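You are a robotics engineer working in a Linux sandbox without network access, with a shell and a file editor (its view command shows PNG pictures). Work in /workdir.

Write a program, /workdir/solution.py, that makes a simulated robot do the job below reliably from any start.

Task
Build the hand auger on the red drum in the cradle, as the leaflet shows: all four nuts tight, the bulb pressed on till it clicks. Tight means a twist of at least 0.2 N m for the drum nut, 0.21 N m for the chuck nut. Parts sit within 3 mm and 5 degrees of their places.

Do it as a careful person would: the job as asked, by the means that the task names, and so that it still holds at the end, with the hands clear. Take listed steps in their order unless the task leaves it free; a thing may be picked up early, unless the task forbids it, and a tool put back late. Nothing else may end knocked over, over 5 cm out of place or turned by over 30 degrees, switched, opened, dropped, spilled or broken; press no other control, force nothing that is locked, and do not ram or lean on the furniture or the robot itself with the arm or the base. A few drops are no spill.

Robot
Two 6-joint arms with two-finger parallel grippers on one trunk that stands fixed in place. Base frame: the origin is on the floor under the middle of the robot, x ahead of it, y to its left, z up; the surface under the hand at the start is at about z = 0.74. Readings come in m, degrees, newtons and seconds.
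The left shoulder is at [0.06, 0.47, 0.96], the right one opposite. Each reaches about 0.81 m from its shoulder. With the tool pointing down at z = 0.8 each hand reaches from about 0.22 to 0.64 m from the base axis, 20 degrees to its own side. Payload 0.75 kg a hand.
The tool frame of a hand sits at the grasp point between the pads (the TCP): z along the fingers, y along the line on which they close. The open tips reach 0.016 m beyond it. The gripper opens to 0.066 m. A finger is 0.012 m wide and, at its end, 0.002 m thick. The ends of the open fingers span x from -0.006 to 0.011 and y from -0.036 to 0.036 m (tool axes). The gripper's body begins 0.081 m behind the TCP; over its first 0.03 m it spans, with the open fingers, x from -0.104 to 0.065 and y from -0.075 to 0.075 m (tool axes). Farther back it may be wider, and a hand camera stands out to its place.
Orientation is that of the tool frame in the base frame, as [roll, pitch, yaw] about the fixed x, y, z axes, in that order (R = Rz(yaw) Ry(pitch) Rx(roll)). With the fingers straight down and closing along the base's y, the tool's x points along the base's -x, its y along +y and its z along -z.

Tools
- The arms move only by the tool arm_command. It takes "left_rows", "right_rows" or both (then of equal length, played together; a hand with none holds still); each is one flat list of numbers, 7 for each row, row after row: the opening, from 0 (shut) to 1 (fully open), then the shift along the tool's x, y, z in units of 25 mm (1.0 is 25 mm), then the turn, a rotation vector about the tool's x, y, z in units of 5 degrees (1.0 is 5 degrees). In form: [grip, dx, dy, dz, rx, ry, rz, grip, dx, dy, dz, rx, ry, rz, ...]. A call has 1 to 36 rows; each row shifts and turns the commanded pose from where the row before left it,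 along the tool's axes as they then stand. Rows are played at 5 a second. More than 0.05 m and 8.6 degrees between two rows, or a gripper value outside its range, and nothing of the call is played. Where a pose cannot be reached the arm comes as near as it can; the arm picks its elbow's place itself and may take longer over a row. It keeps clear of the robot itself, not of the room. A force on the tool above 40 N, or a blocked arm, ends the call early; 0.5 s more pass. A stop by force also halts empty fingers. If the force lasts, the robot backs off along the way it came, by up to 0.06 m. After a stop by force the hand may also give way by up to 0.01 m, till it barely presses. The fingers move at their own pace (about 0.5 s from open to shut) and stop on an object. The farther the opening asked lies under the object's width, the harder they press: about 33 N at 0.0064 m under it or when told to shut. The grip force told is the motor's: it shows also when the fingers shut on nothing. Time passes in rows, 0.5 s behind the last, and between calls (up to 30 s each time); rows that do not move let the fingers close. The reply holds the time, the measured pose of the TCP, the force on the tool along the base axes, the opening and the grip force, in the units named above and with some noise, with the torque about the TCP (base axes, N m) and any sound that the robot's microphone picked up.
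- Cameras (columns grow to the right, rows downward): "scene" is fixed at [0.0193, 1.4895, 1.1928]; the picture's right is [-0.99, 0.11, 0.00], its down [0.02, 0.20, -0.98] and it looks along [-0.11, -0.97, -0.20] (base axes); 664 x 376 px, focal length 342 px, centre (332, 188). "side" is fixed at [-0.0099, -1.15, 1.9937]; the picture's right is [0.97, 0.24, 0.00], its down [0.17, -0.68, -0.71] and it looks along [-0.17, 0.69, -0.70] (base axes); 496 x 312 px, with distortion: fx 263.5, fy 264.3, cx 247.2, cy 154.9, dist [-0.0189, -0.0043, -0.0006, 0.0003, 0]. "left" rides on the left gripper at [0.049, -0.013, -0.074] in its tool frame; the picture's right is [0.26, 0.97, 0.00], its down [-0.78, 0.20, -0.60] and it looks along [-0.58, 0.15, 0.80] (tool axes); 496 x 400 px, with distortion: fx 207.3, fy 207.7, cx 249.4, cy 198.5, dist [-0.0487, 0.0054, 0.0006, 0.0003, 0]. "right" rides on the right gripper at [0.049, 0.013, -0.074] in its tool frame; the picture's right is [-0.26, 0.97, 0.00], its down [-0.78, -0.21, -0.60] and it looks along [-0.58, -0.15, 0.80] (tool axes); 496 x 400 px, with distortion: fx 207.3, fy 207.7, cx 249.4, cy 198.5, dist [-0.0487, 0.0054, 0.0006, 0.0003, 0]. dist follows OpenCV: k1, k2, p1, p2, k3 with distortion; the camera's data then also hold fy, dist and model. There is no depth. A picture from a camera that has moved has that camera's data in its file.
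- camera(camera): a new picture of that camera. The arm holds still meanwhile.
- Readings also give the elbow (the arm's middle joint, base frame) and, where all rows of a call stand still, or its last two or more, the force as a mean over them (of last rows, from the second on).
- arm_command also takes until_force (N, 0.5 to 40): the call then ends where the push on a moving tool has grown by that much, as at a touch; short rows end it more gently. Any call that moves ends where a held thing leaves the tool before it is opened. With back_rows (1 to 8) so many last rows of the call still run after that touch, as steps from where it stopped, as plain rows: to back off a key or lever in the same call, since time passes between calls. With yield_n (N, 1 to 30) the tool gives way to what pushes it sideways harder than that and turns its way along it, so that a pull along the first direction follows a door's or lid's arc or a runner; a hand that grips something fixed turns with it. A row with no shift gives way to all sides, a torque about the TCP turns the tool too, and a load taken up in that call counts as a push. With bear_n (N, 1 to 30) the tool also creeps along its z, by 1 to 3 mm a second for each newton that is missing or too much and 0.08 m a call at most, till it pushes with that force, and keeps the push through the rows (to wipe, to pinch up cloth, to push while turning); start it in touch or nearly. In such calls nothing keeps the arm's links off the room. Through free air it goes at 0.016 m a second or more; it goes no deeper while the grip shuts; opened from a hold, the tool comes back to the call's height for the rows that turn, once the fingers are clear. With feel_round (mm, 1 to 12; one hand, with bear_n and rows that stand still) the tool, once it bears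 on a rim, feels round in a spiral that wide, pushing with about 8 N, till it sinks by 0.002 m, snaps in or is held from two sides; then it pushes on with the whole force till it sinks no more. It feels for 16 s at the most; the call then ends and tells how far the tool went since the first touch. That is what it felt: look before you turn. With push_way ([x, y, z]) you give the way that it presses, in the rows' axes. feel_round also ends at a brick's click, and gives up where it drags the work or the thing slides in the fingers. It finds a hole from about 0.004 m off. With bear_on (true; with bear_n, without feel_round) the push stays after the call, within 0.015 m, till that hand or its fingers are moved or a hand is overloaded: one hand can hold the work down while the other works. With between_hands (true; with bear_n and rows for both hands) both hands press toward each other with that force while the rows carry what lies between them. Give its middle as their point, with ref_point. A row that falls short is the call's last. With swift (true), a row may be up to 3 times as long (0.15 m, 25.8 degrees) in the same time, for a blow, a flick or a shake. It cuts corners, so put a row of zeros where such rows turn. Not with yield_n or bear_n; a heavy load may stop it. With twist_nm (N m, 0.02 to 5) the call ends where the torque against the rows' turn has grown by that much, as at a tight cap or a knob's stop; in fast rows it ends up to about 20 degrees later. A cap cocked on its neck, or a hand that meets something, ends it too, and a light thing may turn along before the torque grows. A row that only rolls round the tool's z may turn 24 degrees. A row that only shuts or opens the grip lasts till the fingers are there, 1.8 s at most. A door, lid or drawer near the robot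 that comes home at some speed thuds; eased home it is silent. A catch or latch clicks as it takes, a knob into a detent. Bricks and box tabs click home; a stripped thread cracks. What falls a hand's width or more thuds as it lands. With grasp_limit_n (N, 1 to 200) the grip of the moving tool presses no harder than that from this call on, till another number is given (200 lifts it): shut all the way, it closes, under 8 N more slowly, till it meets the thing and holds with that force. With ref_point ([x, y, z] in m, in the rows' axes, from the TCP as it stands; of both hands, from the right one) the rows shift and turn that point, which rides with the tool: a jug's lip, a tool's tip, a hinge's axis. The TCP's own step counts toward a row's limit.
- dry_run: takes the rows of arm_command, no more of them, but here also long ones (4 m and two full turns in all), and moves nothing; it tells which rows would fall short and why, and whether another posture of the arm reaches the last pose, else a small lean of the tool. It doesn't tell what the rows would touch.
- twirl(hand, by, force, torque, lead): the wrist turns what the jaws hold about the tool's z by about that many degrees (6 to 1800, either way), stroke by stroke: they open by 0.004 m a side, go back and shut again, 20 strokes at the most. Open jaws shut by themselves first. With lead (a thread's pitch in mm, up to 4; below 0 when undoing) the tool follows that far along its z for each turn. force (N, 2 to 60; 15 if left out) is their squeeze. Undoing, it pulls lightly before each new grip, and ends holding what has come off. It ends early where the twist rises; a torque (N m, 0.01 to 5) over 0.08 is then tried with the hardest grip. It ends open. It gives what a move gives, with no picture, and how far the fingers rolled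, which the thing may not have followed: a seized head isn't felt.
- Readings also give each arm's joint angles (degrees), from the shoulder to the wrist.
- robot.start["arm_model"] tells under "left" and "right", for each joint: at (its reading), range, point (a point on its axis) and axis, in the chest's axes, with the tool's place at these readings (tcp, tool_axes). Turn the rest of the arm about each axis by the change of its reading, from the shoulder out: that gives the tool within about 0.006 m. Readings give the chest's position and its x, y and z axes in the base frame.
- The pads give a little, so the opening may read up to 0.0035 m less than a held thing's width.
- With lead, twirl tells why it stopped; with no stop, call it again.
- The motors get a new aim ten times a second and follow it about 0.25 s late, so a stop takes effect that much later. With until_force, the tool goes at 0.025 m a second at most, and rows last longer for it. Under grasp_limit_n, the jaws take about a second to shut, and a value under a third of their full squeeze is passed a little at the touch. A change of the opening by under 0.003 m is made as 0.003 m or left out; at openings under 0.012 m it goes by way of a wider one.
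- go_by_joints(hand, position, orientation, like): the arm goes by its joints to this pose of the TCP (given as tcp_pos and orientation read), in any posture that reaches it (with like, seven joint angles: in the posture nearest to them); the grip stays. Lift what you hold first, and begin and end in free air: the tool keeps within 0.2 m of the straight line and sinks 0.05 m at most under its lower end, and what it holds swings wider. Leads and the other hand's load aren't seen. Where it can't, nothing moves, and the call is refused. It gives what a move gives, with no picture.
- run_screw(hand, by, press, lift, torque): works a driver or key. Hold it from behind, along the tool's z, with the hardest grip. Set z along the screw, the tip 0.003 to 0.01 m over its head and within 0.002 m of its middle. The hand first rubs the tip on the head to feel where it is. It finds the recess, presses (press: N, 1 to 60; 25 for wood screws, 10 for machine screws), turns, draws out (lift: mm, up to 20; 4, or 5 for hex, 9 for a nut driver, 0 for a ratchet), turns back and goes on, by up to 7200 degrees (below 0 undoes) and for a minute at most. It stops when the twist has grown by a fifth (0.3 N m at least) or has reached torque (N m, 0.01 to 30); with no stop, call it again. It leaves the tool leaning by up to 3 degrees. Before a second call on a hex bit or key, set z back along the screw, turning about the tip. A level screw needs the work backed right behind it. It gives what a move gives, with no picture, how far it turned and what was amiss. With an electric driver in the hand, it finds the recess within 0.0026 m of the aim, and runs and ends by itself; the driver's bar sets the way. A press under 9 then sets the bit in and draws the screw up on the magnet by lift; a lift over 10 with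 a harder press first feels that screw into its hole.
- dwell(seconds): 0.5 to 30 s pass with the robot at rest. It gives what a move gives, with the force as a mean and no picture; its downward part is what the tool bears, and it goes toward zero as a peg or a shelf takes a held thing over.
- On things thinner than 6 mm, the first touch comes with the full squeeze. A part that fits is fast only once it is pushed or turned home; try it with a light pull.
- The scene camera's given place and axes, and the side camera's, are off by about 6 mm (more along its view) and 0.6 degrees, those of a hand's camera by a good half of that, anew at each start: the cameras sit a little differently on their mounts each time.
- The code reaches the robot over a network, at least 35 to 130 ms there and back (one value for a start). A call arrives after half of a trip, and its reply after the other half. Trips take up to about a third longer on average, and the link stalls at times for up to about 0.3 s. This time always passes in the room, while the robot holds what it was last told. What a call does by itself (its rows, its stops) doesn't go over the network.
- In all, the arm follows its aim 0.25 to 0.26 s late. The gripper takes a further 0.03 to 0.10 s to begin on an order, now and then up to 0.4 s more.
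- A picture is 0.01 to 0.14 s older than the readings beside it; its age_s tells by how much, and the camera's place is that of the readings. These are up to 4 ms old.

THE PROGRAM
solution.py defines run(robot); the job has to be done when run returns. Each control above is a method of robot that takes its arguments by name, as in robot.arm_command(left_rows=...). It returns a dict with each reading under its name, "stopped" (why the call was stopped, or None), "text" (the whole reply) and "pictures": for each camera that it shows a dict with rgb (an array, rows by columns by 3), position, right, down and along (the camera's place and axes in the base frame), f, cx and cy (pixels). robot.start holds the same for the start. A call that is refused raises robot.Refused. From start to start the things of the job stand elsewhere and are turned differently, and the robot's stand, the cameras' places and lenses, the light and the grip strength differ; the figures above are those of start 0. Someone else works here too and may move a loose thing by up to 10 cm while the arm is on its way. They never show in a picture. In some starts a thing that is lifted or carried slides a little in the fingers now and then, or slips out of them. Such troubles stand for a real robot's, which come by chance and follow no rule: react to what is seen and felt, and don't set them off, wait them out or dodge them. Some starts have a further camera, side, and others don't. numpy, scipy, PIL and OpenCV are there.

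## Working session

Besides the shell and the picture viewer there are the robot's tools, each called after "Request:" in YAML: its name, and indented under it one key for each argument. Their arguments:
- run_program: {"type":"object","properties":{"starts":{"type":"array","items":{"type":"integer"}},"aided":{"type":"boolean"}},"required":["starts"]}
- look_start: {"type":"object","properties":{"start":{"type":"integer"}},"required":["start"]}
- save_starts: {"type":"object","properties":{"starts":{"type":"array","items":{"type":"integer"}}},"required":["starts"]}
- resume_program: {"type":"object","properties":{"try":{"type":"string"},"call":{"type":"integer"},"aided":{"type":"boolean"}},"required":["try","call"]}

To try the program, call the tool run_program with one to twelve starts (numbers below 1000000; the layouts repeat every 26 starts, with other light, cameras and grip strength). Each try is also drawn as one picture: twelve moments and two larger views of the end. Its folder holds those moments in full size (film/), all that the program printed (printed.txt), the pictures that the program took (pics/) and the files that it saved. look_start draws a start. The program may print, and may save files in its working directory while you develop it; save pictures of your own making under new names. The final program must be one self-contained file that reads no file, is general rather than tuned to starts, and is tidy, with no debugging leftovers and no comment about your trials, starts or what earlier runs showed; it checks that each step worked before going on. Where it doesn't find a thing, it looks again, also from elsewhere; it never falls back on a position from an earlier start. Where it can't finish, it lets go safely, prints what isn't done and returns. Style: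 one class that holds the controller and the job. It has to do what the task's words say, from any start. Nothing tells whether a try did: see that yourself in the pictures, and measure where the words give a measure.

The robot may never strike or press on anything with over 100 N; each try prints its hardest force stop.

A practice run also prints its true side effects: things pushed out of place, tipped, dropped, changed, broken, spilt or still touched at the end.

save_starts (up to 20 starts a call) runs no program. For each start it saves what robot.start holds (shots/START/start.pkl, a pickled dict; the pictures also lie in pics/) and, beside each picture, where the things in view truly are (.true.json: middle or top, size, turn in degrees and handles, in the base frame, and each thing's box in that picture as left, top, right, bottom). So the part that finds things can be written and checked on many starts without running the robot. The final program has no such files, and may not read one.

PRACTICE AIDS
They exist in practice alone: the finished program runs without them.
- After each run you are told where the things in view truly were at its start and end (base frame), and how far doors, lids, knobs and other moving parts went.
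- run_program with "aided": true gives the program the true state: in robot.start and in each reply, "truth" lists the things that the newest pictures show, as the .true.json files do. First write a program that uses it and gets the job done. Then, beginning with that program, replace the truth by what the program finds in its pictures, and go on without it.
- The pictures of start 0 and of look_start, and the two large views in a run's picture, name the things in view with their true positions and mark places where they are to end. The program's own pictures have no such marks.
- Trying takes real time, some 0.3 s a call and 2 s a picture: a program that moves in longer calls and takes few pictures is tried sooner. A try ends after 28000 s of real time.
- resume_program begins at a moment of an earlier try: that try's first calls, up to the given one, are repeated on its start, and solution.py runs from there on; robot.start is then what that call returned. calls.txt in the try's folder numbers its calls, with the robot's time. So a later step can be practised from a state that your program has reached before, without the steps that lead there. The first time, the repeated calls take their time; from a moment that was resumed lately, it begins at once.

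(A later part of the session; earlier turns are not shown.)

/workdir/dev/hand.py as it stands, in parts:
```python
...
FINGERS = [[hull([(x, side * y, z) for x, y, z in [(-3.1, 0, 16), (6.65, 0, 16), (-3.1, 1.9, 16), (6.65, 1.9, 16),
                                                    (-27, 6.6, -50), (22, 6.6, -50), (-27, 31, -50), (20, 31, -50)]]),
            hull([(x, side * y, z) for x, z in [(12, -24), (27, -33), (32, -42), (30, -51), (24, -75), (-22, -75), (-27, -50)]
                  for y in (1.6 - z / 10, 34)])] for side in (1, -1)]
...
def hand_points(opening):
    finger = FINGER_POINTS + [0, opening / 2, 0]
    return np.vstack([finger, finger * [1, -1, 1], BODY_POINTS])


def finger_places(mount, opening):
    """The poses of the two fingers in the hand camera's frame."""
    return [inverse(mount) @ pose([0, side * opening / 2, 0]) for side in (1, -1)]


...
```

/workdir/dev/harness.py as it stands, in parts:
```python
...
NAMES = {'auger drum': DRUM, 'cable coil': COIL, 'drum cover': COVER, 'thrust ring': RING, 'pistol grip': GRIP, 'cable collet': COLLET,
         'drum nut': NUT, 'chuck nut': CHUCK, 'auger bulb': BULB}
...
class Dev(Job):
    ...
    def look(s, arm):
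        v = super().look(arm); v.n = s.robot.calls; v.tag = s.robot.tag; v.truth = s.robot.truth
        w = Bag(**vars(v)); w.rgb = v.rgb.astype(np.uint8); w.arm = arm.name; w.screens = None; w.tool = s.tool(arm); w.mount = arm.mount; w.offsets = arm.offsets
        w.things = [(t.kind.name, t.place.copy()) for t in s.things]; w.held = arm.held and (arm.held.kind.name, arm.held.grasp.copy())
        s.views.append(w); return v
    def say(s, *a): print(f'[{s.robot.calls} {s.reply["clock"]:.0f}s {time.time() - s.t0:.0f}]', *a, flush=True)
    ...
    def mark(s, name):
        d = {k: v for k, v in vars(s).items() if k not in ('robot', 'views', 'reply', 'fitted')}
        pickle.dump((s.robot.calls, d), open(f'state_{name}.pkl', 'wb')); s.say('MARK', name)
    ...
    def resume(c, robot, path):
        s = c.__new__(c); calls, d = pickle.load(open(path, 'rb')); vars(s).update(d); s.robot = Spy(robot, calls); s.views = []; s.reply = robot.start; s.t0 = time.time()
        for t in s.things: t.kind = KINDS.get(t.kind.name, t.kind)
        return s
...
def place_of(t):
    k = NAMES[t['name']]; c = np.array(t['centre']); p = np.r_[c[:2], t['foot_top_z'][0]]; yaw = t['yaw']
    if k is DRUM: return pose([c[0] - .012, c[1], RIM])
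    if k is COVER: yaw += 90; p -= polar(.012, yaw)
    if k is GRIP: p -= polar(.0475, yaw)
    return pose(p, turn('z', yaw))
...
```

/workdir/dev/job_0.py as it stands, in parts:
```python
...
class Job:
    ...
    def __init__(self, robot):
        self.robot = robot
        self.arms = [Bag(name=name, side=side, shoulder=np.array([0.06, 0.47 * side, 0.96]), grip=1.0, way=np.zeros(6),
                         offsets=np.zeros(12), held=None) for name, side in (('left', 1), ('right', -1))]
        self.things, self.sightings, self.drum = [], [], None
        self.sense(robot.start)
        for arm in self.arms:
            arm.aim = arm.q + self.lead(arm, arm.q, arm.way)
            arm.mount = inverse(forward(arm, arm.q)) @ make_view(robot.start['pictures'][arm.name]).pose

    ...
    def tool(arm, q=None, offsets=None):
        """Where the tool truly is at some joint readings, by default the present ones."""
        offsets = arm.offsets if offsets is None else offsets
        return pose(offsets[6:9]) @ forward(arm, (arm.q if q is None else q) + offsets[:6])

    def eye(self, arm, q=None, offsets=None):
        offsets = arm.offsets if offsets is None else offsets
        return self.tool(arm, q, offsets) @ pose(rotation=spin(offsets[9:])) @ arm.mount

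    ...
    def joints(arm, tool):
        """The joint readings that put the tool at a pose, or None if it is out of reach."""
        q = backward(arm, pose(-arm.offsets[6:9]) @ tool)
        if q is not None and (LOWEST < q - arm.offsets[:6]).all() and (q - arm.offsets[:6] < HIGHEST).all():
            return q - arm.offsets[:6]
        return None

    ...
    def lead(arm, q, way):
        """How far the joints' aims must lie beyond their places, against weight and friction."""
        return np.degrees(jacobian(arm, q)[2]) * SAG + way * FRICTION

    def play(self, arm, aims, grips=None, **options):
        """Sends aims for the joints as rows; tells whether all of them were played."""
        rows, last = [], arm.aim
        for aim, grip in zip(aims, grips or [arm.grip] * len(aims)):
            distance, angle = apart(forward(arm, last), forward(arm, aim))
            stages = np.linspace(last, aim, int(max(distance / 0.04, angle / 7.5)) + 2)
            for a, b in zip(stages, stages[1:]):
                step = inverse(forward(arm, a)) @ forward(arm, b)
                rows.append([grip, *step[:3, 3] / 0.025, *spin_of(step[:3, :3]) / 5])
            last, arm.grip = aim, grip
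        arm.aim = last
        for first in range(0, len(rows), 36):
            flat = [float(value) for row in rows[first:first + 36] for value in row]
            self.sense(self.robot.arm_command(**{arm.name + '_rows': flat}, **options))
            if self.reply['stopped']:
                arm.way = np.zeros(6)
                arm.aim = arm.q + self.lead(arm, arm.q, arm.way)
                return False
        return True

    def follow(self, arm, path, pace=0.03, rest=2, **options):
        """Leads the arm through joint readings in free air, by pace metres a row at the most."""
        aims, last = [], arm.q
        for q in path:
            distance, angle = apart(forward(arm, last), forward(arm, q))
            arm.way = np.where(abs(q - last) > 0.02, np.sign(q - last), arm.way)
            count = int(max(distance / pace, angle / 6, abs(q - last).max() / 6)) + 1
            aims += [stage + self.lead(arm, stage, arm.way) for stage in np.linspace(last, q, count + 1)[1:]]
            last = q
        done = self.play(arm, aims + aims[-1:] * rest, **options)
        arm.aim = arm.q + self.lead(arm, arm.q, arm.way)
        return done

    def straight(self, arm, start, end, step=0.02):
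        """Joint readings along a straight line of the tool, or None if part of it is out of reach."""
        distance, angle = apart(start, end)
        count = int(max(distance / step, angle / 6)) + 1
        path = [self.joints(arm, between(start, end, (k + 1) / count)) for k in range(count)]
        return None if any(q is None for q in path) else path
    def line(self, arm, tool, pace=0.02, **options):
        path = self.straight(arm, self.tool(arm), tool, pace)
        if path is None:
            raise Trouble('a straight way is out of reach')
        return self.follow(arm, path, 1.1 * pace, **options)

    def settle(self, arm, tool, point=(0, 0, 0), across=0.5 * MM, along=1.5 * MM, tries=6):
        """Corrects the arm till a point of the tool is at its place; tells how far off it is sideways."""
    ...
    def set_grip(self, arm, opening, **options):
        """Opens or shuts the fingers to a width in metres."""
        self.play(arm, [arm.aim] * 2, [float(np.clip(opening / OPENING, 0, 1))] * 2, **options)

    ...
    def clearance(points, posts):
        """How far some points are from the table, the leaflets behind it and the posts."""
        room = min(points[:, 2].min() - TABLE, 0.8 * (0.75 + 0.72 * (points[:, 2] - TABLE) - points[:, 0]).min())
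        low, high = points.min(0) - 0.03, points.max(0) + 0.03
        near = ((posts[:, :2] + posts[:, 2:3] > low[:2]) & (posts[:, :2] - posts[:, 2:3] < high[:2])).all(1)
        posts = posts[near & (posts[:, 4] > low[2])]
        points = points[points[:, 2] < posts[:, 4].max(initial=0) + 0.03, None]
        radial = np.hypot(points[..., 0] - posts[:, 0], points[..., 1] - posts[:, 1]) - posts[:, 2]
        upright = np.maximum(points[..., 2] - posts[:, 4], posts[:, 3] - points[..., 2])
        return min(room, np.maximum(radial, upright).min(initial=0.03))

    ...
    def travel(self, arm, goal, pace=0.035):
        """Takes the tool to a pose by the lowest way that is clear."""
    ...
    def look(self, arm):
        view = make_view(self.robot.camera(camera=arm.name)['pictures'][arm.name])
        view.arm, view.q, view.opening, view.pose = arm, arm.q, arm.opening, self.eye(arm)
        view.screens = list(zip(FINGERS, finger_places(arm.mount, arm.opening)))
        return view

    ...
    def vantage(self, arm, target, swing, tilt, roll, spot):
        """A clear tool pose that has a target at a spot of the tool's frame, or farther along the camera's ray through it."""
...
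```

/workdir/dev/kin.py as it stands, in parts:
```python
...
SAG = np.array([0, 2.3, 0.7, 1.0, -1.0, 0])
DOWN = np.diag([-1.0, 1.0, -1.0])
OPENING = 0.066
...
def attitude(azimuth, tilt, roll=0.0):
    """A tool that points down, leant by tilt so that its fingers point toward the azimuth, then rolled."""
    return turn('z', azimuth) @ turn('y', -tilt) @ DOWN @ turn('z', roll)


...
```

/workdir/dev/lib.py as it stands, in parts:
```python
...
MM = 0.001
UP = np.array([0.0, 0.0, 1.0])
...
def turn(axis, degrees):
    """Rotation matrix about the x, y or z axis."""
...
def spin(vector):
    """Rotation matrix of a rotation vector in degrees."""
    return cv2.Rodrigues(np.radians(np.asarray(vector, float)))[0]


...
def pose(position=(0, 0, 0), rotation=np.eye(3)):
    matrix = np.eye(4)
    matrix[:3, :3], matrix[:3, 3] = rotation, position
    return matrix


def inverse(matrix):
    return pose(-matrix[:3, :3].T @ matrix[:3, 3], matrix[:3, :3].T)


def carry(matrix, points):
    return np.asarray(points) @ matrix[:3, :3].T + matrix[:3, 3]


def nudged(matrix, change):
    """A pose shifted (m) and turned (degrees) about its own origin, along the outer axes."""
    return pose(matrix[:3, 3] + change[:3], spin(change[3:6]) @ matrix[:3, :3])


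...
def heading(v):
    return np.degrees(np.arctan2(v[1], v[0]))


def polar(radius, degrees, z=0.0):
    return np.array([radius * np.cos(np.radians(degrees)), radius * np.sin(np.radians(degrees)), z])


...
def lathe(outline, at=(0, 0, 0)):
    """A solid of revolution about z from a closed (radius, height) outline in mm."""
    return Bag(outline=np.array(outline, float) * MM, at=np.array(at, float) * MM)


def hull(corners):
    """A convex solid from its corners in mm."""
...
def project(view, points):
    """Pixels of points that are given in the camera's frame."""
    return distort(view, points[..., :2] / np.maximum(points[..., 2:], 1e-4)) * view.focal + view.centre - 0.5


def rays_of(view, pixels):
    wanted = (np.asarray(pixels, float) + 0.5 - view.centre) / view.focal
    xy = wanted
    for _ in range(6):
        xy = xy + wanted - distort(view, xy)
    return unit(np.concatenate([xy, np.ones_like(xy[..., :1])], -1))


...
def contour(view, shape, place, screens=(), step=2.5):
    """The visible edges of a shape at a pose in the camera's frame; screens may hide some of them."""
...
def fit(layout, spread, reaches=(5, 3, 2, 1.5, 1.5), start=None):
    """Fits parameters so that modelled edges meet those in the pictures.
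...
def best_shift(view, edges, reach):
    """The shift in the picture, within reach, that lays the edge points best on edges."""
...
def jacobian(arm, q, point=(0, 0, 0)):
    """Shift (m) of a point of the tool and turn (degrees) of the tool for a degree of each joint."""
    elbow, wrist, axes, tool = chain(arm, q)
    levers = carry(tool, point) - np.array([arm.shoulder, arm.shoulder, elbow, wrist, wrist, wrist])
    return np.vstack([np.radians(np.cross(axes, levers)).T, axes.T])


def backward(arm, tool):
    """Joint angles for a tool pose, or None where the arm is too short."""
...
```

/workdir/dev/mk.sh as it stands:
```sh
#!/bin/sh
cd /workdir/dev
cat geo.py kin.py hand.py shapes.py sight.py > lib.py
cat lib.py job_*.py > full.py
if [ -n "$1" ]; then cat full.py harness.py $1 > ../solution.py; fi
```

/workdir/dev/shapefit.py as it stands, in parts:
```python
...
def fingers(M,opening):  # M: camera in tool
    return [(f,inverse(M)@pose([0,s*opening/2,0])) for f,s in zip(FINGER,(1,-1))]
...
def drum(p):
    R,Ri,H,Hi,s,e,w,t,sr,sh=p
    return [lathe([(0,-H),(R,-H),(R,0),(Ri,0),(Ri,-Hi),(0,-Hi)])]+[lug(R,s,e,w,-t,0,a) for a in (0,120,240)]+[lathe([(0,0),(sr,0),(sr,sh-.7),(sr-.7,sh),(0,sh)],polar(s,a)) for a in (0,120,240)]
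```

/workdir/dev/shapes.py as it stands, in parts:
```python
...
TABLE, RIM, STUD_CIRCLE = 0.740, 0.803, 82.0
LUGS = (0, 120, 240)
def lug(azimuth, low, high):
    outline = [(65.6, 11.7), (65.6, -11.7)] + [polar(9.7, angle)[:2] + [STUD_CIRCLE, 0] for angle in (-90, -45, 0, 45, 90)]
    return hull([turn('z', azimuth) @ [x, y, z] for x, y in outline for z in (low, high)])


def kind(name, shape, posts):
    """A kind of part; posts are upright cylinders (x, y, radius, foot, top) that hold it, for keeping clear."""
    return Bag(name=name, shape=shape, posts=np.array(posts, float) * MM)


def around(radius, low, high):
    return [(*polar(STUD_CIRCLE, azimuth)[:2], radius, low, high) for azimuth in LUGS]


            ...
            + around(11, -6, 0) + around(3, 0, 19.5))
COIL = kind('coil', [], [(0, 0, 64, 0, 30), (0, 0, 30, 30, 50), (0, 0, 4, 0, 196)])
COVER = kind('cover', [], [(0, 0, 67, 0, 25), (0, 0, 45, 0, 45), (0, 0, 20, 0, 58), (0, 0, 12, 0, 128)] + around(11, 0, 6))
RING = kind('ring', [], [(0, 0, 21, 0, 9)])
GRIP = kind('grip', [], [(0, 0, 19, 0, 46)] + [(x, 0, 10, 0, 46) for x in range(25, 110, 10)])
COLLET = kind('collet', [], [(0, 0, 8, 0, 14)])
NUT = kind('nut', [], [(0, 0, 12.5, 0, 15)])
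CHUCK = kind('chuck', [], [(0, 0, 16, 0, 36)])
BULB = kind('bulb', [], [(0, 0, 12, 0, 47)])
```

View /workdir/tmp/v.png

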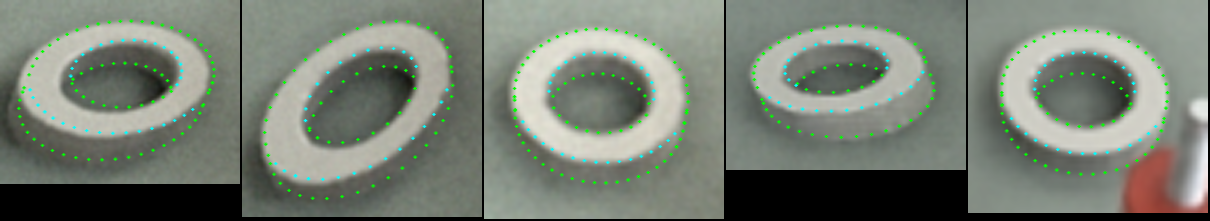

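```bash
cd /workdir; python - <<'E'
s=open('dev/shapes.py').read()
s=s[:s.index("COIL = kind")]+'''COIL = kind('coil',
            [lathe([(38.6, 0), (59.4, 0), (61.2, 1.7), (61.2, 28.6), (59.4, 30.3), (38.6, 30.3)]),
             lathe([(0, 58), (2.6, 58), (2.6, 196), (0, 196)])],
            [(0, 0, 64, 0, 31), (0, 0, 40, 30, 42), (0, 0, 20, 30, 54), (0, 0, 3.2, 0, 196)])
COVER = kind('cover',
             [lathe([(0, 0), (67, 0), (67, 15.3), (18.5, 50.3), (18.5, 54.7), (12.1, 54.7), (12.1, 110.5), (9.6, 110.5),
                     (9.6, 125.9), (4, 125.9), (4, 90), (0, 90)])]
             + [lug(azimuth, 0, 4.3) for azimuth in LUGS]
             + [lathe([(0, 4.3), (3.4, 4.3), (3.4, 4.31), (0, 4.31)], polar(STUD_CIRCLE, azimuth)) for azimuth in LUGS],
             [(0, 0, radius, 0, 15.3 + 0.72 * (69 - radius)) for radius in (67, 62, 56, 48, 38, 28)]
             + [(0, 0, 18.5, 0, 55), (0, 0, 12.1, 0, 111), (0, 0, 9.6, 0, 126)] + around(10, 0, 4.5))
RING = kind('ring', [lathe([(12.7, 0), (21, 0), (21, 8.3), (12.7, 8.3)])], [(0, 0, 21, 0, 8.5)])
GRIP = kind('grip',
            [lathe([(12.9, 0), (19.1, 0), (19.1, 45), (12.9, 45)]),
             hull([(x, side * y, z) for x, low, high in ((16.5, 11.6, 42.4), (114.5, 0, 25.7)) for side in (1, -1)
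                   for y, z in ((11.3, low + 1.5), (11.3, high - 1.5), (9.8, low), (9.8, high))])],
            [(0, 0, 19.3, 0, 45.5)] + [(x, 0, 13, 13 - 0.13 * x, 46 - 0.16 * x) for x in range(26, 110, 10)])
COLLET = kind('collet', [lathe([(3.2, 0), (7.9, 0), (7.9, 9.3), (6.4, 14), (3.2, 14)])], [(0, 0, 8, 0, 14)])
NUT = kind('nut', [lathe([(3.2, 0), (6.4, 0), (6.4, 5.7), (11.6, 5.7), (12.45, 6.5), (12.45, 14.1), (11.6, 15), (3.2, 15)])],
           [(0, 0, 12.5, 5.7, 15), (0, 0, 6.5, 0, 6)])
CHUCK = kind('chuck', [lathe([(3.8, 0), (15.1, 0), (16, 0.9), (16, 28.8), (8.9, 35.9), (3.8, 35.9)])],
             [(0, 0, 16, 0, 31), (0, 0, 12, 0, 36)])
BULB = kind('bulb', [lathe([(0, 0), (6.7, 0), (6.7, 12.7), (5.3, 12.7), (9, 22), (11.5, 30), (10.4, 38), (5.4, 45.1), (0, 45.1)])],
            [(0, 0, 7, 0, 20), (0, 0, 12, 20, 47)])
'''
open('dev/shapes.py','w').write(s)
s=open('dev/kin.py').read()
s=s.replace("DOWN = np.diag","STIFFNESS = np.radians([43, 265, 227, 20, 37, 10.4])\nDOWN = np.diag")
open('dev/kin.py','w').write(s)
s=open('dev/job_0.py').read()
s=s.replace('''        done = self.play(arm, aims + aims[-1:] * rest, **options)
        arm.aim = arm.q + self.lead(arm, arm.q, arm.way)
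        return done
''','''        done = self.play(arm, aims + aims[-1:] * rest, **options)
        if free:
            self.rebase(arm)
        return done

    def rebase(self, arm):
        """Takes it that nothing but weight and friction holds the arm from its aim."""
        arm.aim = arm.q + self.lead(arm, arm.q, arm.way)
''')
s=s.replace("def follow(self, arm, path, pace=0.03, rest=2, **options):","def follow(self, arm, path, pace=0.03, rest=2, free=True, **options):")
s=s.replace('''                arm.way = np.zeros(6)
                arm.aim = arm.q + self.lead(arm, arm.q, arm.way)
''','''                arm.way = np.zeros(6)
                self.rebase(arm)
''')
s=s.replace("            arm.aim = arm.q + self.lead(arm, arm.q, arm.way)\n            arm.mount","            self.rebase(arm)\n            arm.mount")
s=s.replace('''        room = min(points[:, 2].min() - TABLE, 0.8 * (0.75 + 0.72 * (points[:, 2] - TABLE) - points[:, 0]).min())
''','''        x, z = points[:, 0], points[:, 2]
        room = min(z.min() - TABLE, 0.8 * (0.75 + 0.72 * (z - TABLE) - x).min(), np.maximum(x - 0.165, z - 0.9).min())
''').replace("How far some points are from the table, the leaflets behind it and the posts.","How far some points are from the table, the leaflets behind it, the robot's stand and the posts.")
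s=s.replace('''        view.screens = list(zip(FINGERS, finger_places(arm.mount, arm.opening)))
''','''        view.mount = inverse(self.tool(arm)) @ view.pose
        view.screens = list(zip(FINGERS, finger_places(arm.mount, arm.opening)))
''')
open('dev/job_0.py','w').write(s)
E
cat > dev/job_1.py <<'E'

    # ------------------------------------------------------------ handling parts

    def refine(self, thing, views, spread=(4 * MM, 4 * MM, 3 * MM), yaw=3.0, reach=12):
        """Fits a standing thing's place to some views; tells how well its edges were met."""
        shape, place = thing.kind.shape, thing.place
        anchor = UP * thing.kind.posts[0, 4] / 2
        normal, offset = np.diag(1 / np.array(spread) ** 2), np.zeros(3)
        for view in views:
            seen = inverse(view.pose) @ place
            edges = contour(view, shape, seen, view.screens)
            if len(edges.local) > 10:
                middle = carry(seen, anchor)
                ray = view.pose[:3, :3] @ rays_of(view, project(view, middle) + best_shift(view, edges, reach)[0])
                across = (np.eye(3) - np.outer(ray, ray)) * (view.focal[0] / np.linalg.norm(middle)) ** 2
                normal += across
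                offset += across @ (view.pose[:3, 3] - carry(place, anchor))

        def moved(x):
            return nudged(place, np.r_[x[:3], 0, 0, x[3]])

        found = fit(lambda x: [(view, shape, inverse(view.pose) @ moved(x), view.screens) for view in views],
                    [*spread, yaw], (4, 3, 2, 1.5, 1.5), np.r_[np.linalg.solve(normal, offset), 0])
        thing.place = moved(found.x)
        return found

    def gauge_grasp(self, arm, spread=(1.5 * MM, 0.5 * MM, 1.5 * MM, 0.5, 1.0, 0.5)):
        """Fits how the held part sits in the fingers."""
        view, thing = self.look(arm), arm.held
        pivot = pose(PAD)

        def moved(x):
            return nudged(pivot, x) @ inverse(pivot) @ thing.grasp

        found = fit(lambda x: [(view, thing.kind.shape, inverse(view.mount) @ moved(x), view.screens)], spread, (5, 4, 3, 2, 1.5, 1.5))
        thing.grasp = moved(found.x)
        return found

    @staticmethod
    def hand_at(point, azimuth, tilt, roll=0):
        """The tool's pose that has the middle of the pads at a point."""
        rotation = attitude(azimuth, tilt, roll)
        return pose(point - rotation @ PAD, rotation)

    def lower(self, arm, goal, point, step=3 * MM, stall=2 * MM):
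        """Lowers the tool upright onto a pose, keeping a point of it in line; tells how far above it a touch stopped it."""
        while True:
            above = (carry(self.tool(arm), point) - carry(goal, point))[2]
            if above < 0.3 * MM:
                return above
            aim = max(above - step, 0)
            self.follow(arm, [self.joints(arm, pose(UP * aim) @ goal)], rest=1, free=False)
            miss = carry(self.tool(arm), point) - carry(goal, point)
            self.trace(arm, miss)
            if miss[2] - aim > min(stall, 0.7 * (above - aim)):
                return miss[2]
            self.rebase(arm)
E
cat >> dev/hand.py <<'E'


PAD = np.array([0.001, 0.0, 0.007])
E
cat >> dev/harness.py <<'E'
def trace(s, arm, miss):
    T = s.tool(arm); s.say('  miss', miss * 1000, 'F', s.reply[arm.name + '_force'], 'open', arm.opening, 'lag', arm.aim - arm.q - s.lead(arm, arm.q, arm.way), s.reply.get('sound', ''))
Dev.trace = trace
def tru(s, name):
    return [(t['centre'], t['yaw'], t['tilt'], t['foot_top_z']) for t in s.robot.truth if t['name'] == name]
Dev.tru = tru
def reseed(j, arm):
    j.look(arm)
    for t in j.robot.truth:
        if t['name'] in ('cable coil', 'drum cover'): j.thing(NAMES[t['name']]).place = place_of(t)
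def stance(j, arm, points, az, tilt, roll, opening, but):
    posts = j.posts(but); body = hand_points(opening); cost = 0
    for p in points:
        T = j.hand_at(p, az, tilt, roll); q = j.joints(arm, T)
        if q is None: return 99
        c = j.clearance(carry(T, body), posts)
        if c < .002: return 99
        cost = max(cost, max(0, 45 - q[2]) / 15 + max(0, 30 - q[4]) / 10 + abs(q[3]) / 90 + max(0, .015 - c) * 100)
    return cost
def take(j, arm, t, h, az, tilt, roll, opening, back=None, **kw):
    yaw = 3 if t.kind in (COVER, GRIP) else .001
    G = lambda: j.hand_at(t.place[:3, 3] + UP * h, az, tilt, roll)
    back = UP * .04 if back is None else back
    j.set_grip(arm, opening)
    j.travel(arm, pose(back) @ G()); V = [j.look(arm)]; p0 = t.place[:3, 3]
    r = j.refine(t, V, yaw=yaw); j.say('pre', t.kind.name, (t.place[:3, 3] - p0) * 1000, round(r.score, 2), r.error[:3] * 1000)
    j.line(arm, G(), .008); j.settle(arm, G(), PAD, across=.001, along=.001, tries=3); V.append(j.look(arm)); p0 = t.place[:3, 3]
    r = j.refine(t, V, yaw=yaw, reach=6); j.say('at', (t.place[:3, 3] - p0) * 1000, np.round(r.scores, 2), r.error[:3] * 1000)
    j.settle(arm, G(), PAD, across=.001, along=.001, tries=3); j.say('off', (j.tool(arm) - G())[:3, 3] * 1000)
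    t.grasp = inverse(j.tool(arm)) @ t.place; t.grasp[1, 3] -= carry(t.grasp, UP * h)[1]
    j.set_grip(arm, 0, **kw); j.set_grip(arm, 0); arm.held = t; j.say('shut', arm.opening, j.reply[arm.name + '_grip_force'])
    j.line(arm, pose(UP * .03) @ j.tool(arm), .008); regauge(j, arm)
def regauge(j, arm):
    t = arm.held; r = j.gauge_grasp(arm); W = j.tool(arm) @ t.grasp
    j.say('grasp', r.x[:3] * 1000, r.x[3:], 'score', round(r.score, 2), 'err', r.error[:3] * 1000, r.error[3:], 'world', W[:3, 3] * 1000, 'lean', np.degrees(W[:2, 2]), 'open', arm.opening,
          [j.tru(n) for n in NAMES if NAMES[n] is t.kind])
E
cat > dev/e3.py <<'E'
def begin(robot):
    return Dev.resume(robot,'/workdir/runs/015_start0/state_gauged.pkl')
def main(j):
    L,R=j.arms; D=j.drum.place[:3,3]
    j.travel(L,pose([.36,.3,1.05],attitude(0,10))); reseed(j,L)
    t=j.thing(COIL); h=.175; seat=D-UP*.0165; tilt=25
    az=min(range(-90,60,5),key=lambda a:stance(j,L,[t.place[:3,3]+UP*z for z in (h,h+.04)],a,tilt,0,.03,[t]))
    az2=min(range(-90,60,5),key=lambda a:stance(j,L,[seat+UP*z for z in (h,h+.05)],a,tilt,0,.03,[t])); j.say(az,az2)
    j.travel(L,j.vantage(L,t.place[:3,3]+UP*.06,0,20,0,np.array([-.03,0,.12]))); r=j.refine(t,[j.look(L)],(.006,.006,.002),.001); j.say(t.place[:3,3],r.score)
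    take(j,L,t,h,az,tilt,0,.05)
    def goal():
        W=j.tool(L)@t.grasp; rel=heading(W[:3,0])+az2-heading(j.tool(L)[:3,2]); return pose(seat,turn('z',rel))@inverse(t.grasp)
    G=goal(); j.travel(L,pose(UP*.045)@G,.02); regauge(j,L); G=goal(); foot=t.grasp[:3,3]
    j.line(L,pose(UP*.024)@G,.008); j.say('settled',j.settle(L,pose(UP*.024)@G,foot)*1000); regauge(j,L); j.mark('coil_hover')
    a=j.lower(L,pose(-UP*.004)@G,foot); j.say('above',a*1000-4); regauge(j,L)
    j.set_grip(L,.03); L.held=None; t.place=pose(seat); j.line(L,j.tool(L)@pose([0,0,-.05])); j.look(L); j.say(j.tru('cable coil')); j.mark('coil')
E
dev/mk.sh e3.py; python -c "import solution"
```

```text
(no output)
```

Request:
resume_program:
  try: "015_start0"
  call: 52
  aided: true

```text
start 0: the program ran to its end; ended at 140 s after 30 calls; force stops 0; side effects: none; picture: runs/016_start0/film.png
truly, at the start (base frame, m): cable coil middle [0.625, 0.358, 0.838], turned -96.0 degrees; drum cover middle [0.421, 0.311, 0.804], turned -60.0 degrees; thrust ring middle [0.614, 0.204, 0.744], turned 58.0 degrees; pistol grip middle [0.591, -0.093, 0.763], turned 2.0 degrees; cable collet middle [0.393, 0.027, 0.747], turned 149.0 degrees; drum nut middle [0.321, -0.046, 0.747], turned -125.0 degrees; drum nut middle [0.661, -0.163, 0.747], turned 102.0 degrees; drum nut middle [0.53, -0.211, 0.747], turned -40.0 degrees; chuck nut middle [0.319, -0.193, 0.758], turned 10.0 degrees; auger bulb middle [0.412, -0.236, 0.763], turned 11.0 degrees; auger parts board middle [0.4, -0.115, 0.749], turned -90.0 degrees; auger drum middle [0.538, 0.1, 0.787], turned -90.0 degrees; thick washer middle [0.407, -0.319, 0.758], turned -90.0 degrees; thick washer middle [0.407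, -0.373, 0.758], turned -90.0 degrees; sleeve board middle [0.435, -0.4, 0.751], turned -90.0 degrees; thumb nut middle [0.407, -0.427, 0.756], turned -90.0 degrees
truly, at the end (base frame, m): cable coil middle [0.523, 0.101, 0.882], turned -132.0 degrees; drum cover middle [0.421, 0.311, 0.804], turned -60.0 degrees; thrust ring middle [0.614, 0.204, 0.744], turned 58.0 degrees; pistol grip middle [0.591, -0.093, 0.763], turned 2.0 degrees; drum nut middle [0.661, -0.163, 0.747], turned 102.0 degrees; drum nut middle [0.53, -0.211, 0.747], turned -40.0 degrees; chuck nut middle [0.319, -0.193, 0.758], turned 10.0 degrees; auger bulb middle [0.412, -0.236, 0.763], turned 11.0 degrees; auger drum middle [0.537, 0.1, 0.787], turned -90.0 degrees; thumb nut middle [0.407, -0.481, 0.756], turned -90.0 degrees; thumb nut middle [0.407, -0.427, 0.756], turned -90.0 degrees; thick washer middle [0.407, -0.373, 0.758], turned -90.0 degrees; long sleeve middle [0.467, -0.481, 0.766], turned -90.0 degrees; long sleeve middle [0.467, -0.427, 0.766], turned -90.0 degrees; sleeve board middle [0.435, -0.4, 0.751], turned -90.0 degrees; thick washer middle [0.407, -0.319, 0.758], turned -90.0 degrees
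[54 101s 1] -5 -35
[56 104s 3] [0.63 0.36 0.74] 0.6648829541587601
[59 111s 6] pre coil [0.25 0.12 1.69] 0.63 [0.6  0.16 0.81]
[62 114s 8] at [ 0.09  0.04 -0.31] [0.63 0.63] [0.29 0.1  0.32]
[62 114s 8] off [-0.78  0.16  0.4 ]
[64 117s 10] shut 0.0055 33.2
[66 119s 12] grasp [-0.1  -0.21  0.19] [ 0.36 -0.01 -0.16] score 0.44 err [1.03 0.26 0.77] [0.24 0.38 0.46] world [614.74 359.75 750.68] lean [2.03 0.25] open 0.0055 [[([0.62, 0.359, 0.852], -96.0, 1, [0.752, 0.951])]]
[69 128s 17] grasp [-0.16  0.01 -0.2 ] [-0.01  0.18  0.01] score 0.58 err [1.02 0.26 0.79] [0.24 0.37 0.46] world [533.28 105.19 836.88] lean [-0.91 -0.55] open 0.0055 [[([0.533, 0.101, 0.937], -125.0, 2, [0.836, 1.038])]]
[76 136s 22] settled 3.156055420313706
[77 136s 22] grasp [-0.18  0.04 -0.55] [ 0.08  0.08 -0.04] score 0.58 err [0.98 0.25 0.73] [0.23 0.36 0.46] world [527.81 104.8  813.41] lean [-0.38  0.17] open 0.0055 [[([0.528, 0.102, 0.913], -129.0, 1, [0.813, 1.013])]]
[77 136s 22] MARK coil_hover
[78 137s 23]   miss [-1.51 -1.8  32.03] F [-17.1, 12.3, -10.4] open 0.0055 lag [ 0.08  0.38  0.25  0.22 -0.41  0.12] 
[78 137s 23] above 28.02902805318275
[79 137s 24] grasp [-0.35  0.01 -0.73] [-0.01  0.13  0.  ] score 0.58 err [0.92 0.23 0.73] [0.23 0.34 0.45] world [524.19 100.68 816.16] lean [0.21 0.28] open 0.0055 [[([0.526, 0.098, 0.915], -128.0, 1, [0.816, 1.014])]]
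[82 140s 25] [([0.523, 0.101, 0.882], -132.0, 0, [0.784, 0.98])]
[82 140s 25] MARK coil
[82 140s 25] end
```

```bash
cd /workdir; cat > tmp/lg.py <<'E'
import sys; sys.path.insert(0,'/workdir/dev')
from lib import *; from dbg import *
np.set_printoptions(precision=2,suppress=True,linewidth=200)
L=pickle.load(open(f'/workdir/runs/{sys.argv[1]}/log.pkl','rb')); a,b=int(sys.argv[2]),int(sys.argv[3]); h=sys.argv[4] if len(sys.argv)>4 else 'left'
arm=Bag(shoulder=np.array([.06,.47*(1 if h=='left' else -1),.96])); q0=None
for l in L:
    r=l['r']
    if h+'_tcp_pos' not in r: continue
    T=pose(r[h+'_tcp_pos'],Rotation.from_euler('xyz',r[h+'_orientation'],degrees=True).as_matrix()); q=backward(arm,T)
    if a<=l['n']<=b and q0 is not None:
        rows=np.array(l['kw'].get(h+'_rows',[0]*7)).reshape(-1,7); C=T0
        for w in rows: C=C@pose(w[1:4]*.025,spin(w[4:]*5))
        qc=backward(arm,C)
        print(l['n'],len(rows),'cmd',None if qc is None else qc-q0,'got',q-q0,'q',q.round(0),'dp',(T-T0)[:3,3]*1000,'F',r[h+'_force'],r[h+'_opening'],r.get('sound',''))
    q0,T0=q,T
E
python tmp/lg.py 016_start0 59 82
```

```text
60 7 cmd [-0.    4.02  4.2   0.12 -6.28 -0.4 ] got [-0.02  1.82  4.04  0.22 -6.48 -0.65] q [-11.  30.  76.   1.  49.  -9.] dp [  2.2  -0.3 -35.3] F [3.4, -0.5, 5.2] 0.0494 
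61 2 cmd [ 0.   -2.22  0.24 -0.    0.57  0.  ] got [-0.02 -0.03  0.16  0.11  0.4  -0.03] q [-11.  30.  76.   1.  49.  -9.] dp [-1.9  0.5 -1.3] F [15.6, -2.8, 0.8] 0.0494 
63 2 cmd [0. 0. 0. 0. 0. 0.] got [-0.01 -0.04  0.38 -0.03 -0.15  0.  ] q [-11.  30.  76.   1.  49.  -9.] dp [-1.3  0.1 -1.9] F [10.6, -1.6, 0.4] 0.0055 
64 2 cmd [0. 0. 0. 0. 0. 0.] got [ 0.05 -0.05  0.09 -0.16 -0.06  0.14] q [-11.  30.  77.   1.  49.  -9.] dp [-0.2  0.1  0. ] F [9.9, -1.6, -0.4] 0.0055 
65 6 cmd [ 0.06 -1.66 -3.76 -0.76  4.63  0.92] got [ 0.01 -0.29 -2.69 -0.47  4.77  0.6 ] q [-11.  30.  74.   0.  54.  -9.] dp [-2.9 -0.5 13.6] F [-0.5, -0.5, -13.8] 0.0055 
67 36 cmd [-26.25   3.47 -16.75  -2.32  13.49   4.36] got [-27.06   1.68 -18.77  -0.12  14.44   4.07] q [-38.  32.  55.   0.  68.  -5.] dp [ -92.1 -256.6   86.5] F [3.2, -3.1, 0.3] 0.0055 
68 2 cmd [0. 0. 0. 0. 0. 0.] got [ 0.07  0.07  0.04 -0.03 -0.11  0.07] q [-38.  32.  55.   0.  68.  -5.] dp [ 0.6  0.3 -0.8] F [2.9, -2.2, -0.1] 0.0055 
70 6 cmd [ 0.5  -2.68  5.68 -2.93 -4.88  4.12] got [ 0.41 -0.06  5.44 -2.57 -4.49  3.65] q [-38.  32.  61.  -2.  64.  -1.] dp [ -4.6  -1.3 -29.1] F [18.4, -14.9, -1.2] 0.0055 
71 2 cmd [ 0.08 -0.3  -0.    0.01 -0.21 -0.  ] got [ 0.09 -0.22  0.48 -0.11 -0.67  0.07] q [-38.  31.  61.  -2.  63.  -1.] dp [0.7 0.3 0. ] F [19.0, -14.6, -3.2] 0.0055 
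72 2 cmd [ 0.03 -0.34 -0.    0.37  0.59  0.  ] got [ 0.07 -0.49  0.3   0.04  0.19  0.13] q [-38.  31.  61.  -2.  63.  -1.] dp [-1.   1.8  2.7] F [13.9, -11.1, -5.5] 0.0055 
73 2 cmd [-0.3  -0.01 -1.04 -0.38 -0.85  0.01] got [-0.12 -0.29 -0.01  0.01 -0.62 -0.17] q [-38.  31.  61.  -2.  63.  -1.] dp [ 0.7 -2.   3.9] F [6.1, -4.1, -9.1] 0.0055 
74 2 cmd [ 0.34  2.18  1.49  0.39 -0.16 -0.  ] got [ 0.21  0.01  1.13  0.11 -0.52  0.33] q [-37.  31.  63.  -2.  62.  -1.] dp [-0.2  3.3 -6.9] F [8.3, -6.8, -1.1] 0.0055 
75 2 cmd [-0.41 -2.29 -1.26 -0.46  0.03 -0.51] got [-0.27 -0.15 -0.71 -0.27  0.34 -0.39] q [-38.  31.  62.  -2.  62.  -1.] dp [-1.2 -3.6  5.9] F [-1.0, 0.2, -13.4] 0.0055 
76 2 cmd [ 0.43  2.19  1.32  0.53 -0.19  0.45] got [ 0.33 -0.07  0.09  0.31  0.1   0.33] q [-37.  30.  62.  -2.  63.  -1.] dp [ 2.1  3.8 -0.1] F [-2.2, 1.7, -5.0] 0.0055 
78 2 cmd [-0.5   0.8  -1.88 -0.44  1.14 -0.64] got [-0.3   0.42 -1.15 -0.31  1.01 -0.35] q [-38.  31.  61.  -3.  64.  -1.] dp [-1.8 -3.8  2. ] F [-17.1, 12.3, -10.4] 0.0055 
80 2 cmd [0. 0. 0. 0. 0. 0.] got [ 0.    0.14 -0.6  -0.1   0.25  0.04] q [-38.  31.  60.  -3.  64.  -1.] dp [ 0.8 -1.   2.2] F [-9.2, 7.0, -4.6] 0.0305 
81 5 cmd [-0.07 -7.26 -1.49 -0.33  6.18 -0.08] got [-0.08 -5.69 -1.24 -0.2   5.59 -0.48] q [-38.  25.  59.  -3.  69.  -1.] dp [-17.5  11.3  57.5] F [-0.7, 1.5, -6.5] 0.0305 
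```

```bash
cd /workdir; cat > tmp/tq.py <<'E'
import sys; sys.path.insert(0,'/workdir/dev')
from lib import *; from dbg import *
np.set_printoptions(precision=2,suppress=True,linewidth=200)
L=pickle.load(open(f'/workdir/runs/{sys.argv[1]}/log.pkl','rb')); a,b=int(sys.argv[2]),int(sys.argv[3]); h=sys.argv[4] if len(sys.argv)>4 else 'left'
arm=Bag(shoulder=np.array([.06,.47*(1 if h=='left' else -1),.96])); q0=None
for l in L:
    r=l['r']
    if h+'_tcp_pos' not in r: continue
    T=pose(r[h+'_tcp_pos'],Rotation.from_euler('xyz',r[h+'_orientation'],degrees=True).as_matrix()); q=backward(arm,T)
    J=jacobian(arm,q); tau=-(np.degrees(J[:3]).T@np.array(r.get(h+'_mean force',r[h+'_force']))+J[3:].T@r[h+'_ft_torque'])
    if a<=l['n']<=b and q0 is not None:
        rows=np.array(l['kw'].get(h+'_rows',[0]*7)).reshape(-1,7); C=T0
        for w in rows: C=C@pose(w[1:4]*.025,spin(w[4:]*5))
        qc=backward(arm,C)
        print(l['n'],len(rows),'cmd',qc-q0,'got',q-q0,'dlag',qc-q,'dtau/kp',(tau-tau0)/STIFFNESS,'tau',tau)
    q0,T0,tau0=q,T,tau
E
python tmp/tq.py 016_start0 59 82; python tmp/tq.py 015_start0 10 30
```

```text
60 7 cmd [-0.    4.02  4.2   0.12 -6.28 -0.4 ] got [-0.02  1.82  4.04  0.22 -6.48 -0.65] dlag [ 0.02  2.2   0.16 -0.1   0.2   0.24] dtau/kp [ 0.17  0.41 -0.57  0.64 -3.8   0.76] tau [-0.15  2.53  2.38  0.02  0.74  0.06]
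61 2 cmd [ 0.   -2.22  0.24 -0.    0.57  0.  ] got [-0.02 -0.03  0.16  0.11  0.4  -0.03] dlag [ 0.02 -2.19  0.09 -0.11  0.18  0.03] dtau/kp [ 0.03 -0.32  0.54  0.02  3.4  -0.07] tau [-0.13  1.05  4.51  0.03  2.94  0.05]
63 2 cmd [0. 0. 0. 0. 0. 0.] got [-0.01 -0.04  0.38 -0.03 -0.15  0.  ] dlag [ 0.01  0.04 -0.38  0.03  0.15 -0.  ] dtau/kp [ 0.08 -0.09 -0.24  0.06 -0.68  0.  ] tau [-0.07  0.66  3.55  0.05  2.5   0.05]
64 2 cmd [0. 0. 0. 0. 0. 0.] got [ 0.05 -0.05  0.09 -0.16 -0.06  0.14] dlag [-0.05  0.05 -0.09  0.16  0.06 -0.14] dtau/kp [-0.11 -0.03 -0.17 -0.02 -0.69  0.05] tau [-0.15  0.49  2.88  0.04  2.05  0.06]
65 6 cmd [ 0.06 -1.66 -3.76 -0.76  4.63  0.92] got [ 0.01 -0.29 -2.69 -0.47  4.77  0.6 ] dlag [ 0.04 -1.37 -1.07 -0.3  -0.14  0.32] dtau/kp [ 0.83 -1.73 -1.95  0.21 -4.52 -0.3 ] tau [ 0.47 -7.5  -4.83  0.11 -0.87  0.01]
67 36 cmd [-26.25   3.47 -16.75  -2.32  13.49   4.36] got [-27.06   1.68 -18.77  -0.12  14.44   4.07] dlag [ 0.81  1.79  2.02 -2.2  -0.95  0.29] dtau/kp [-0.22  1.55  1.37 -0.13  2.23 -0.25] tau [ 0.31 -0.34  0.59  0.07  0.57 -0.04]
68 2 cmd [0. 0. 0. 0. 0. 0.] got [ 0.07  0.07  0.04 -0.03 -0.11  0.07] dlag [-0.07 -0.07 -0.04  0.03  0.11 -0.07] dtau/kp [-0.05  0.01 -0.04  0.07 -0.3   0.17] tau [ 0.27 -0.31  0.43  0.09  0.38 -0.01]
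70 6 cmd [ 0.5  -2.68  5.68 -2.93 -4.88  4.12] got [ 0.41 -0.06  5.44 -2.57 -4.49  3.65] dlag [ 0.09 -2.63  0.24 -0.35 -0.4   0.46] dtau/kp [-0.01 -0.36  0.78  0.03  5.22  0.17] tau [ 0.27 -1.98  3.53  0.1   3.75  0.03]
71 2 cmd [ 0.08 -0.3  -0.    0.01 -0.21 -0.  ] got [ 0.09 -0.22  0.48 -0.11 -0.67  0.07] dlag [-0.01 -0.09 -0.49  0.11  0.45 -0.07] dtau/kp [-0.64 -0.19 -0.09 -0.14  0.13  0.18] tau [-0.21 -2.87  3.19  0.05  3.83  0.06]
72 2 cmd [ 0.03 -0.34 -0.    0.37  0.59  0.  ] got [ 0.07 -0.49  0.3   0.04  0.19  0.13] dlag [-0.04  0.14 -0.3   0.33  0.4  -0.13] dtau/kp [ 0.36 -0.16 -0.42  0.26 -1.34 -0.04] tau [ 0.06 -3.62  1.54  0.14  2.97  0.05]
73 2 cmd [-0.3  -0.01 -1.04 -0.38 -0.85  0.01] got [-0.12 -0.29 -0.01  0.01 -0.62 -0.17] dlag [-0.18  0.28 -1.03 -0.39 -0.24  0.18] dtau/kp [-0.46 -0.5  -1.   -0.93 -4.22 -0.54] tau [-0.29 -5.94 -2.41 -0.18  0.24 -0.05]
74 2 cmd [ 0.34  2.18  1.49  0.39 -0.16 -0.  ] got [ 0.21  0.01  1.13  0.11 -0.52  0.33] dlag [ 0.13  2.17  0.37  0.27  0.35 -0.33] dtau/kp [0.59 1.05 1.01 1.01 2.31 0.45] tau [ 0.15 -1.08  1.59  0.17  1.74  0.03]
75 2 cmd [-0.41 -2.29 -1.26 -0.46  0.03 -0.51] got [-0.27 -0.15 -0.71 -0.27  0.34 -0.39] dlag [-0.14 -2.14 -0.55 -0.19 -0.31 -0.11] dtau/kp [ 0.16 -1.43 -1.7  -0.43 -4.45 -0.12] tau [ 0.27 -7.68 -5.16  0.02 -1.14  0.01]
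76 2 cmd [ 0.43  2.19  1.32  0.53 -0.19  0.45] got [ 0.33 -0.07  0.09  0.31  0.1   0.33] dlag [ 0.11  2.26  1.23  0.22 -0.29  0.12] dtau/kp [-0.41  1.09  0.73  0.18  0.62  0.38] tau [-0.03 -2.65 -2.27  0.08 -0.73  0.08]
78 2 cmd [-0.5   0.8  -1.88 -0.44  1.14 -0.64] got [-0.3   0.42 -1.15 -0.31  1.01 -0.35] dlag [-0.2   0.38 -0.73 -0.12  0.13 -0.28] dtau/kp [ 0.88 -0.55 -1.4  -0.24 -5.89 -0.78] tau [ 0.63 -5.18 -7.83 -0.   -4.54 -0.06]
80 2 cmd [0. 0. 0. 0. 0. 0.] got [ 0.    0.14 -0.6  -0.1   0.25  0.04] dlag [-0.   -0.14  0.6   0.1  -0.25 -0.04] dtau/kp [-0.65  0.46  0.7  -0.43  2.05  0.03] tau [ 0.14 -3.04 -5.05 -0.15 -3.21 -0.06]
81 5 cmd [-0.07 -7.26 -1.49 -0.33  6.18 -0.08] got [-0.08 -5.69 -1.24 -0.2   5.59 -0.48] dlag [ 0.   -1.57 -0.25 -0.13  0.59  0.4 ] dtau/kp [-0.75 -0.15  0.56 -0.19  3.86  0.27] tau [-0.42 -3.73 -2.83 -0.22 -0.72 -0.01]
10 18 cmd [  1.54  40.16 -38.03 -80.91   8.9   94.9 ] got [  1.49  38.94 -37.51 -80.46   9.03  94.72] dlag [ 0.05  1.22 -0.52 -0.45 -0.13  0.18] dtau/kp [-1.16 -0.1  -1.73  1.36 -5.93 -0.76] tau [ 0.38 -1.33 -4.56  0.07 -2.56 -0.01]
12 9 cmd [ -0.51  15.93 -33.44  -1.46  32.02  38.82] got [ -0.29  15.75 -32.64  -1.25  31.28  38.58] dlag [-0.22  0.18 -0.8  -0.21  0.73  0.24] dtau/kp [-0.85 -0.23 -0.2  -0.84 -2.01  0.01] tau [-0.26 -2.4  -5.35 -0.23 -3.86 -0.01]
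14 20 cmd [ -12.75  -17.09   36.81   33.52  -29.84 -106.92] got [ -12.52  -15.16   36.08   32.94  -29.7  -106.15] dlag [-0.23 -1.94  0.73  0.58 -0.14 -0.77] dtau/kp [ 1.58  0.46  2.32 -0.25  9.83  0.39] tau [ 0.93 -0.29  3.82 -0.31  2.49  0.06]
16 8 cmd [-12.36   8.95   6.67  33.35   8.45 -31.55] got [-12.38   6.85   6.52  33.87   8.51 -31.88] dlag [ 0.01  2.1   0.16 -0.52 -0.05  0.33] dtau/kp [-0.97  0.49 -0.48 -0.9  -3.21 -0.12] tau [ 0.2   1.98  1.92 -0.63  0.42  0.04]
18 18 cmd [ 23.75 -48.15  52.81  98.65 -48.32 -70.38] got [ 23.04 -47.34  52.59  91.93 -48.44 -63.58] dlag [ 0.72 -0.81  0.22  6.72  0.12 -6.8 ] dtau/kp [ 0.83 -0.59  0.1   1.62 -1.69  0.03] tau [ 0.82 -0.73  2.32 -0.06 -0.67  0.04]
20 36 cmd [  18.62   22.21  -42.55 -192.65   36.82  207.67] got [  18.93   20.84  -41.26 -192.85   36.99  207.93] dlag [-0.31  1.37 -1.29  0.2  -0.17 -0.26] dtau/kp [ 0.42  0.02 -1.53 -1.39 -2.   -0.63] tau [ 1.14 -0.64 -3.73 -0.55 -1.96 -0.07]
21 12 cmd [ 10.59  26.59  -9.38 -36.87  10.44  54.9 ] got [ 10.33  27.06 -11.14 -36.54  10.81  54.17] dlag [ 0.25 -0.46  1.76 -0.32 -0.37  0.73] dtau/kp [-2.56  0.59  1.46  3.45  3.22  0.2 ] tau [-0.78  2.08  2.04  0.66  0.12 -0.04]
23 8 cmd [-12.35  -9.89  -6.99  32.7   -8.04 -30.16] got [-11.89  -7.89  -5.79  32.13  -8.02 -29.65] dlag [-0.46 -2.   -1.2   0.57 -0.03 -0.51] dtau/kp [ 0.59 -1.2  -1.17 -3.54 -1.    0.61] tau [-0.34 -3.46 -2.61 -0.58 -0.53  0.08]
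25 22 cmd [ -13.8    10.88  -24.02   35.59   19.06 -114.23] got [ -14.03    9.18  -24.71   36.28   19.15 -114.78] dlag [ 0.24  1.7   0.68 -0.7  -0.09  0.55] dtau/kp [ 0.3   0.37 -0.62  1.51 -4.36 -0.21] tau [-0.12 -1.77 -5.05 -0.05 -3.35  0.04]
27 11 cmd [ -0.23 -21.05  45.02  -0.41 -50.72  45.79] got [ -0.26 -19.39  44.57   0.01 -50.71  45.28] dlag [ 0.04 -1.66  0.44 -0.42 -0.01  0.51] dtau/kp [-0.26  0.19  2.    0.45  7.28  0.4 ] tau [-0.32 -0.89  2.88  0.11  1.35  0.11]
29 15 cmd [ 36.11 -35.54   3.47   1.45  73.17  -2.58] got [ 37.35 -36.58   3.97   0.29  72.85  -0.95] dlag [-1.24  1.04 -0.5   1.17  0.32 -1.64] dtau/kp [ 0.46  0.26  0.05 -0.03  0.85 -0.56] tau [0.03 0.31 3.06 0.1  1.9  0.01]
30 1 cmd [0. 0. 0. 0. 0. 0.] got [ 0.05 -0.05  0.1  -0.    0.05  0.05] dlag [-0.05  0.05 -0.1   0.   -0.05 -0.05] dtau/kp [ 0.07 -0.1  -0.39  0.12 -0.98  0.01] tau [ 0.08 -0.16  1.51  0.14  1.27  0.01]
```

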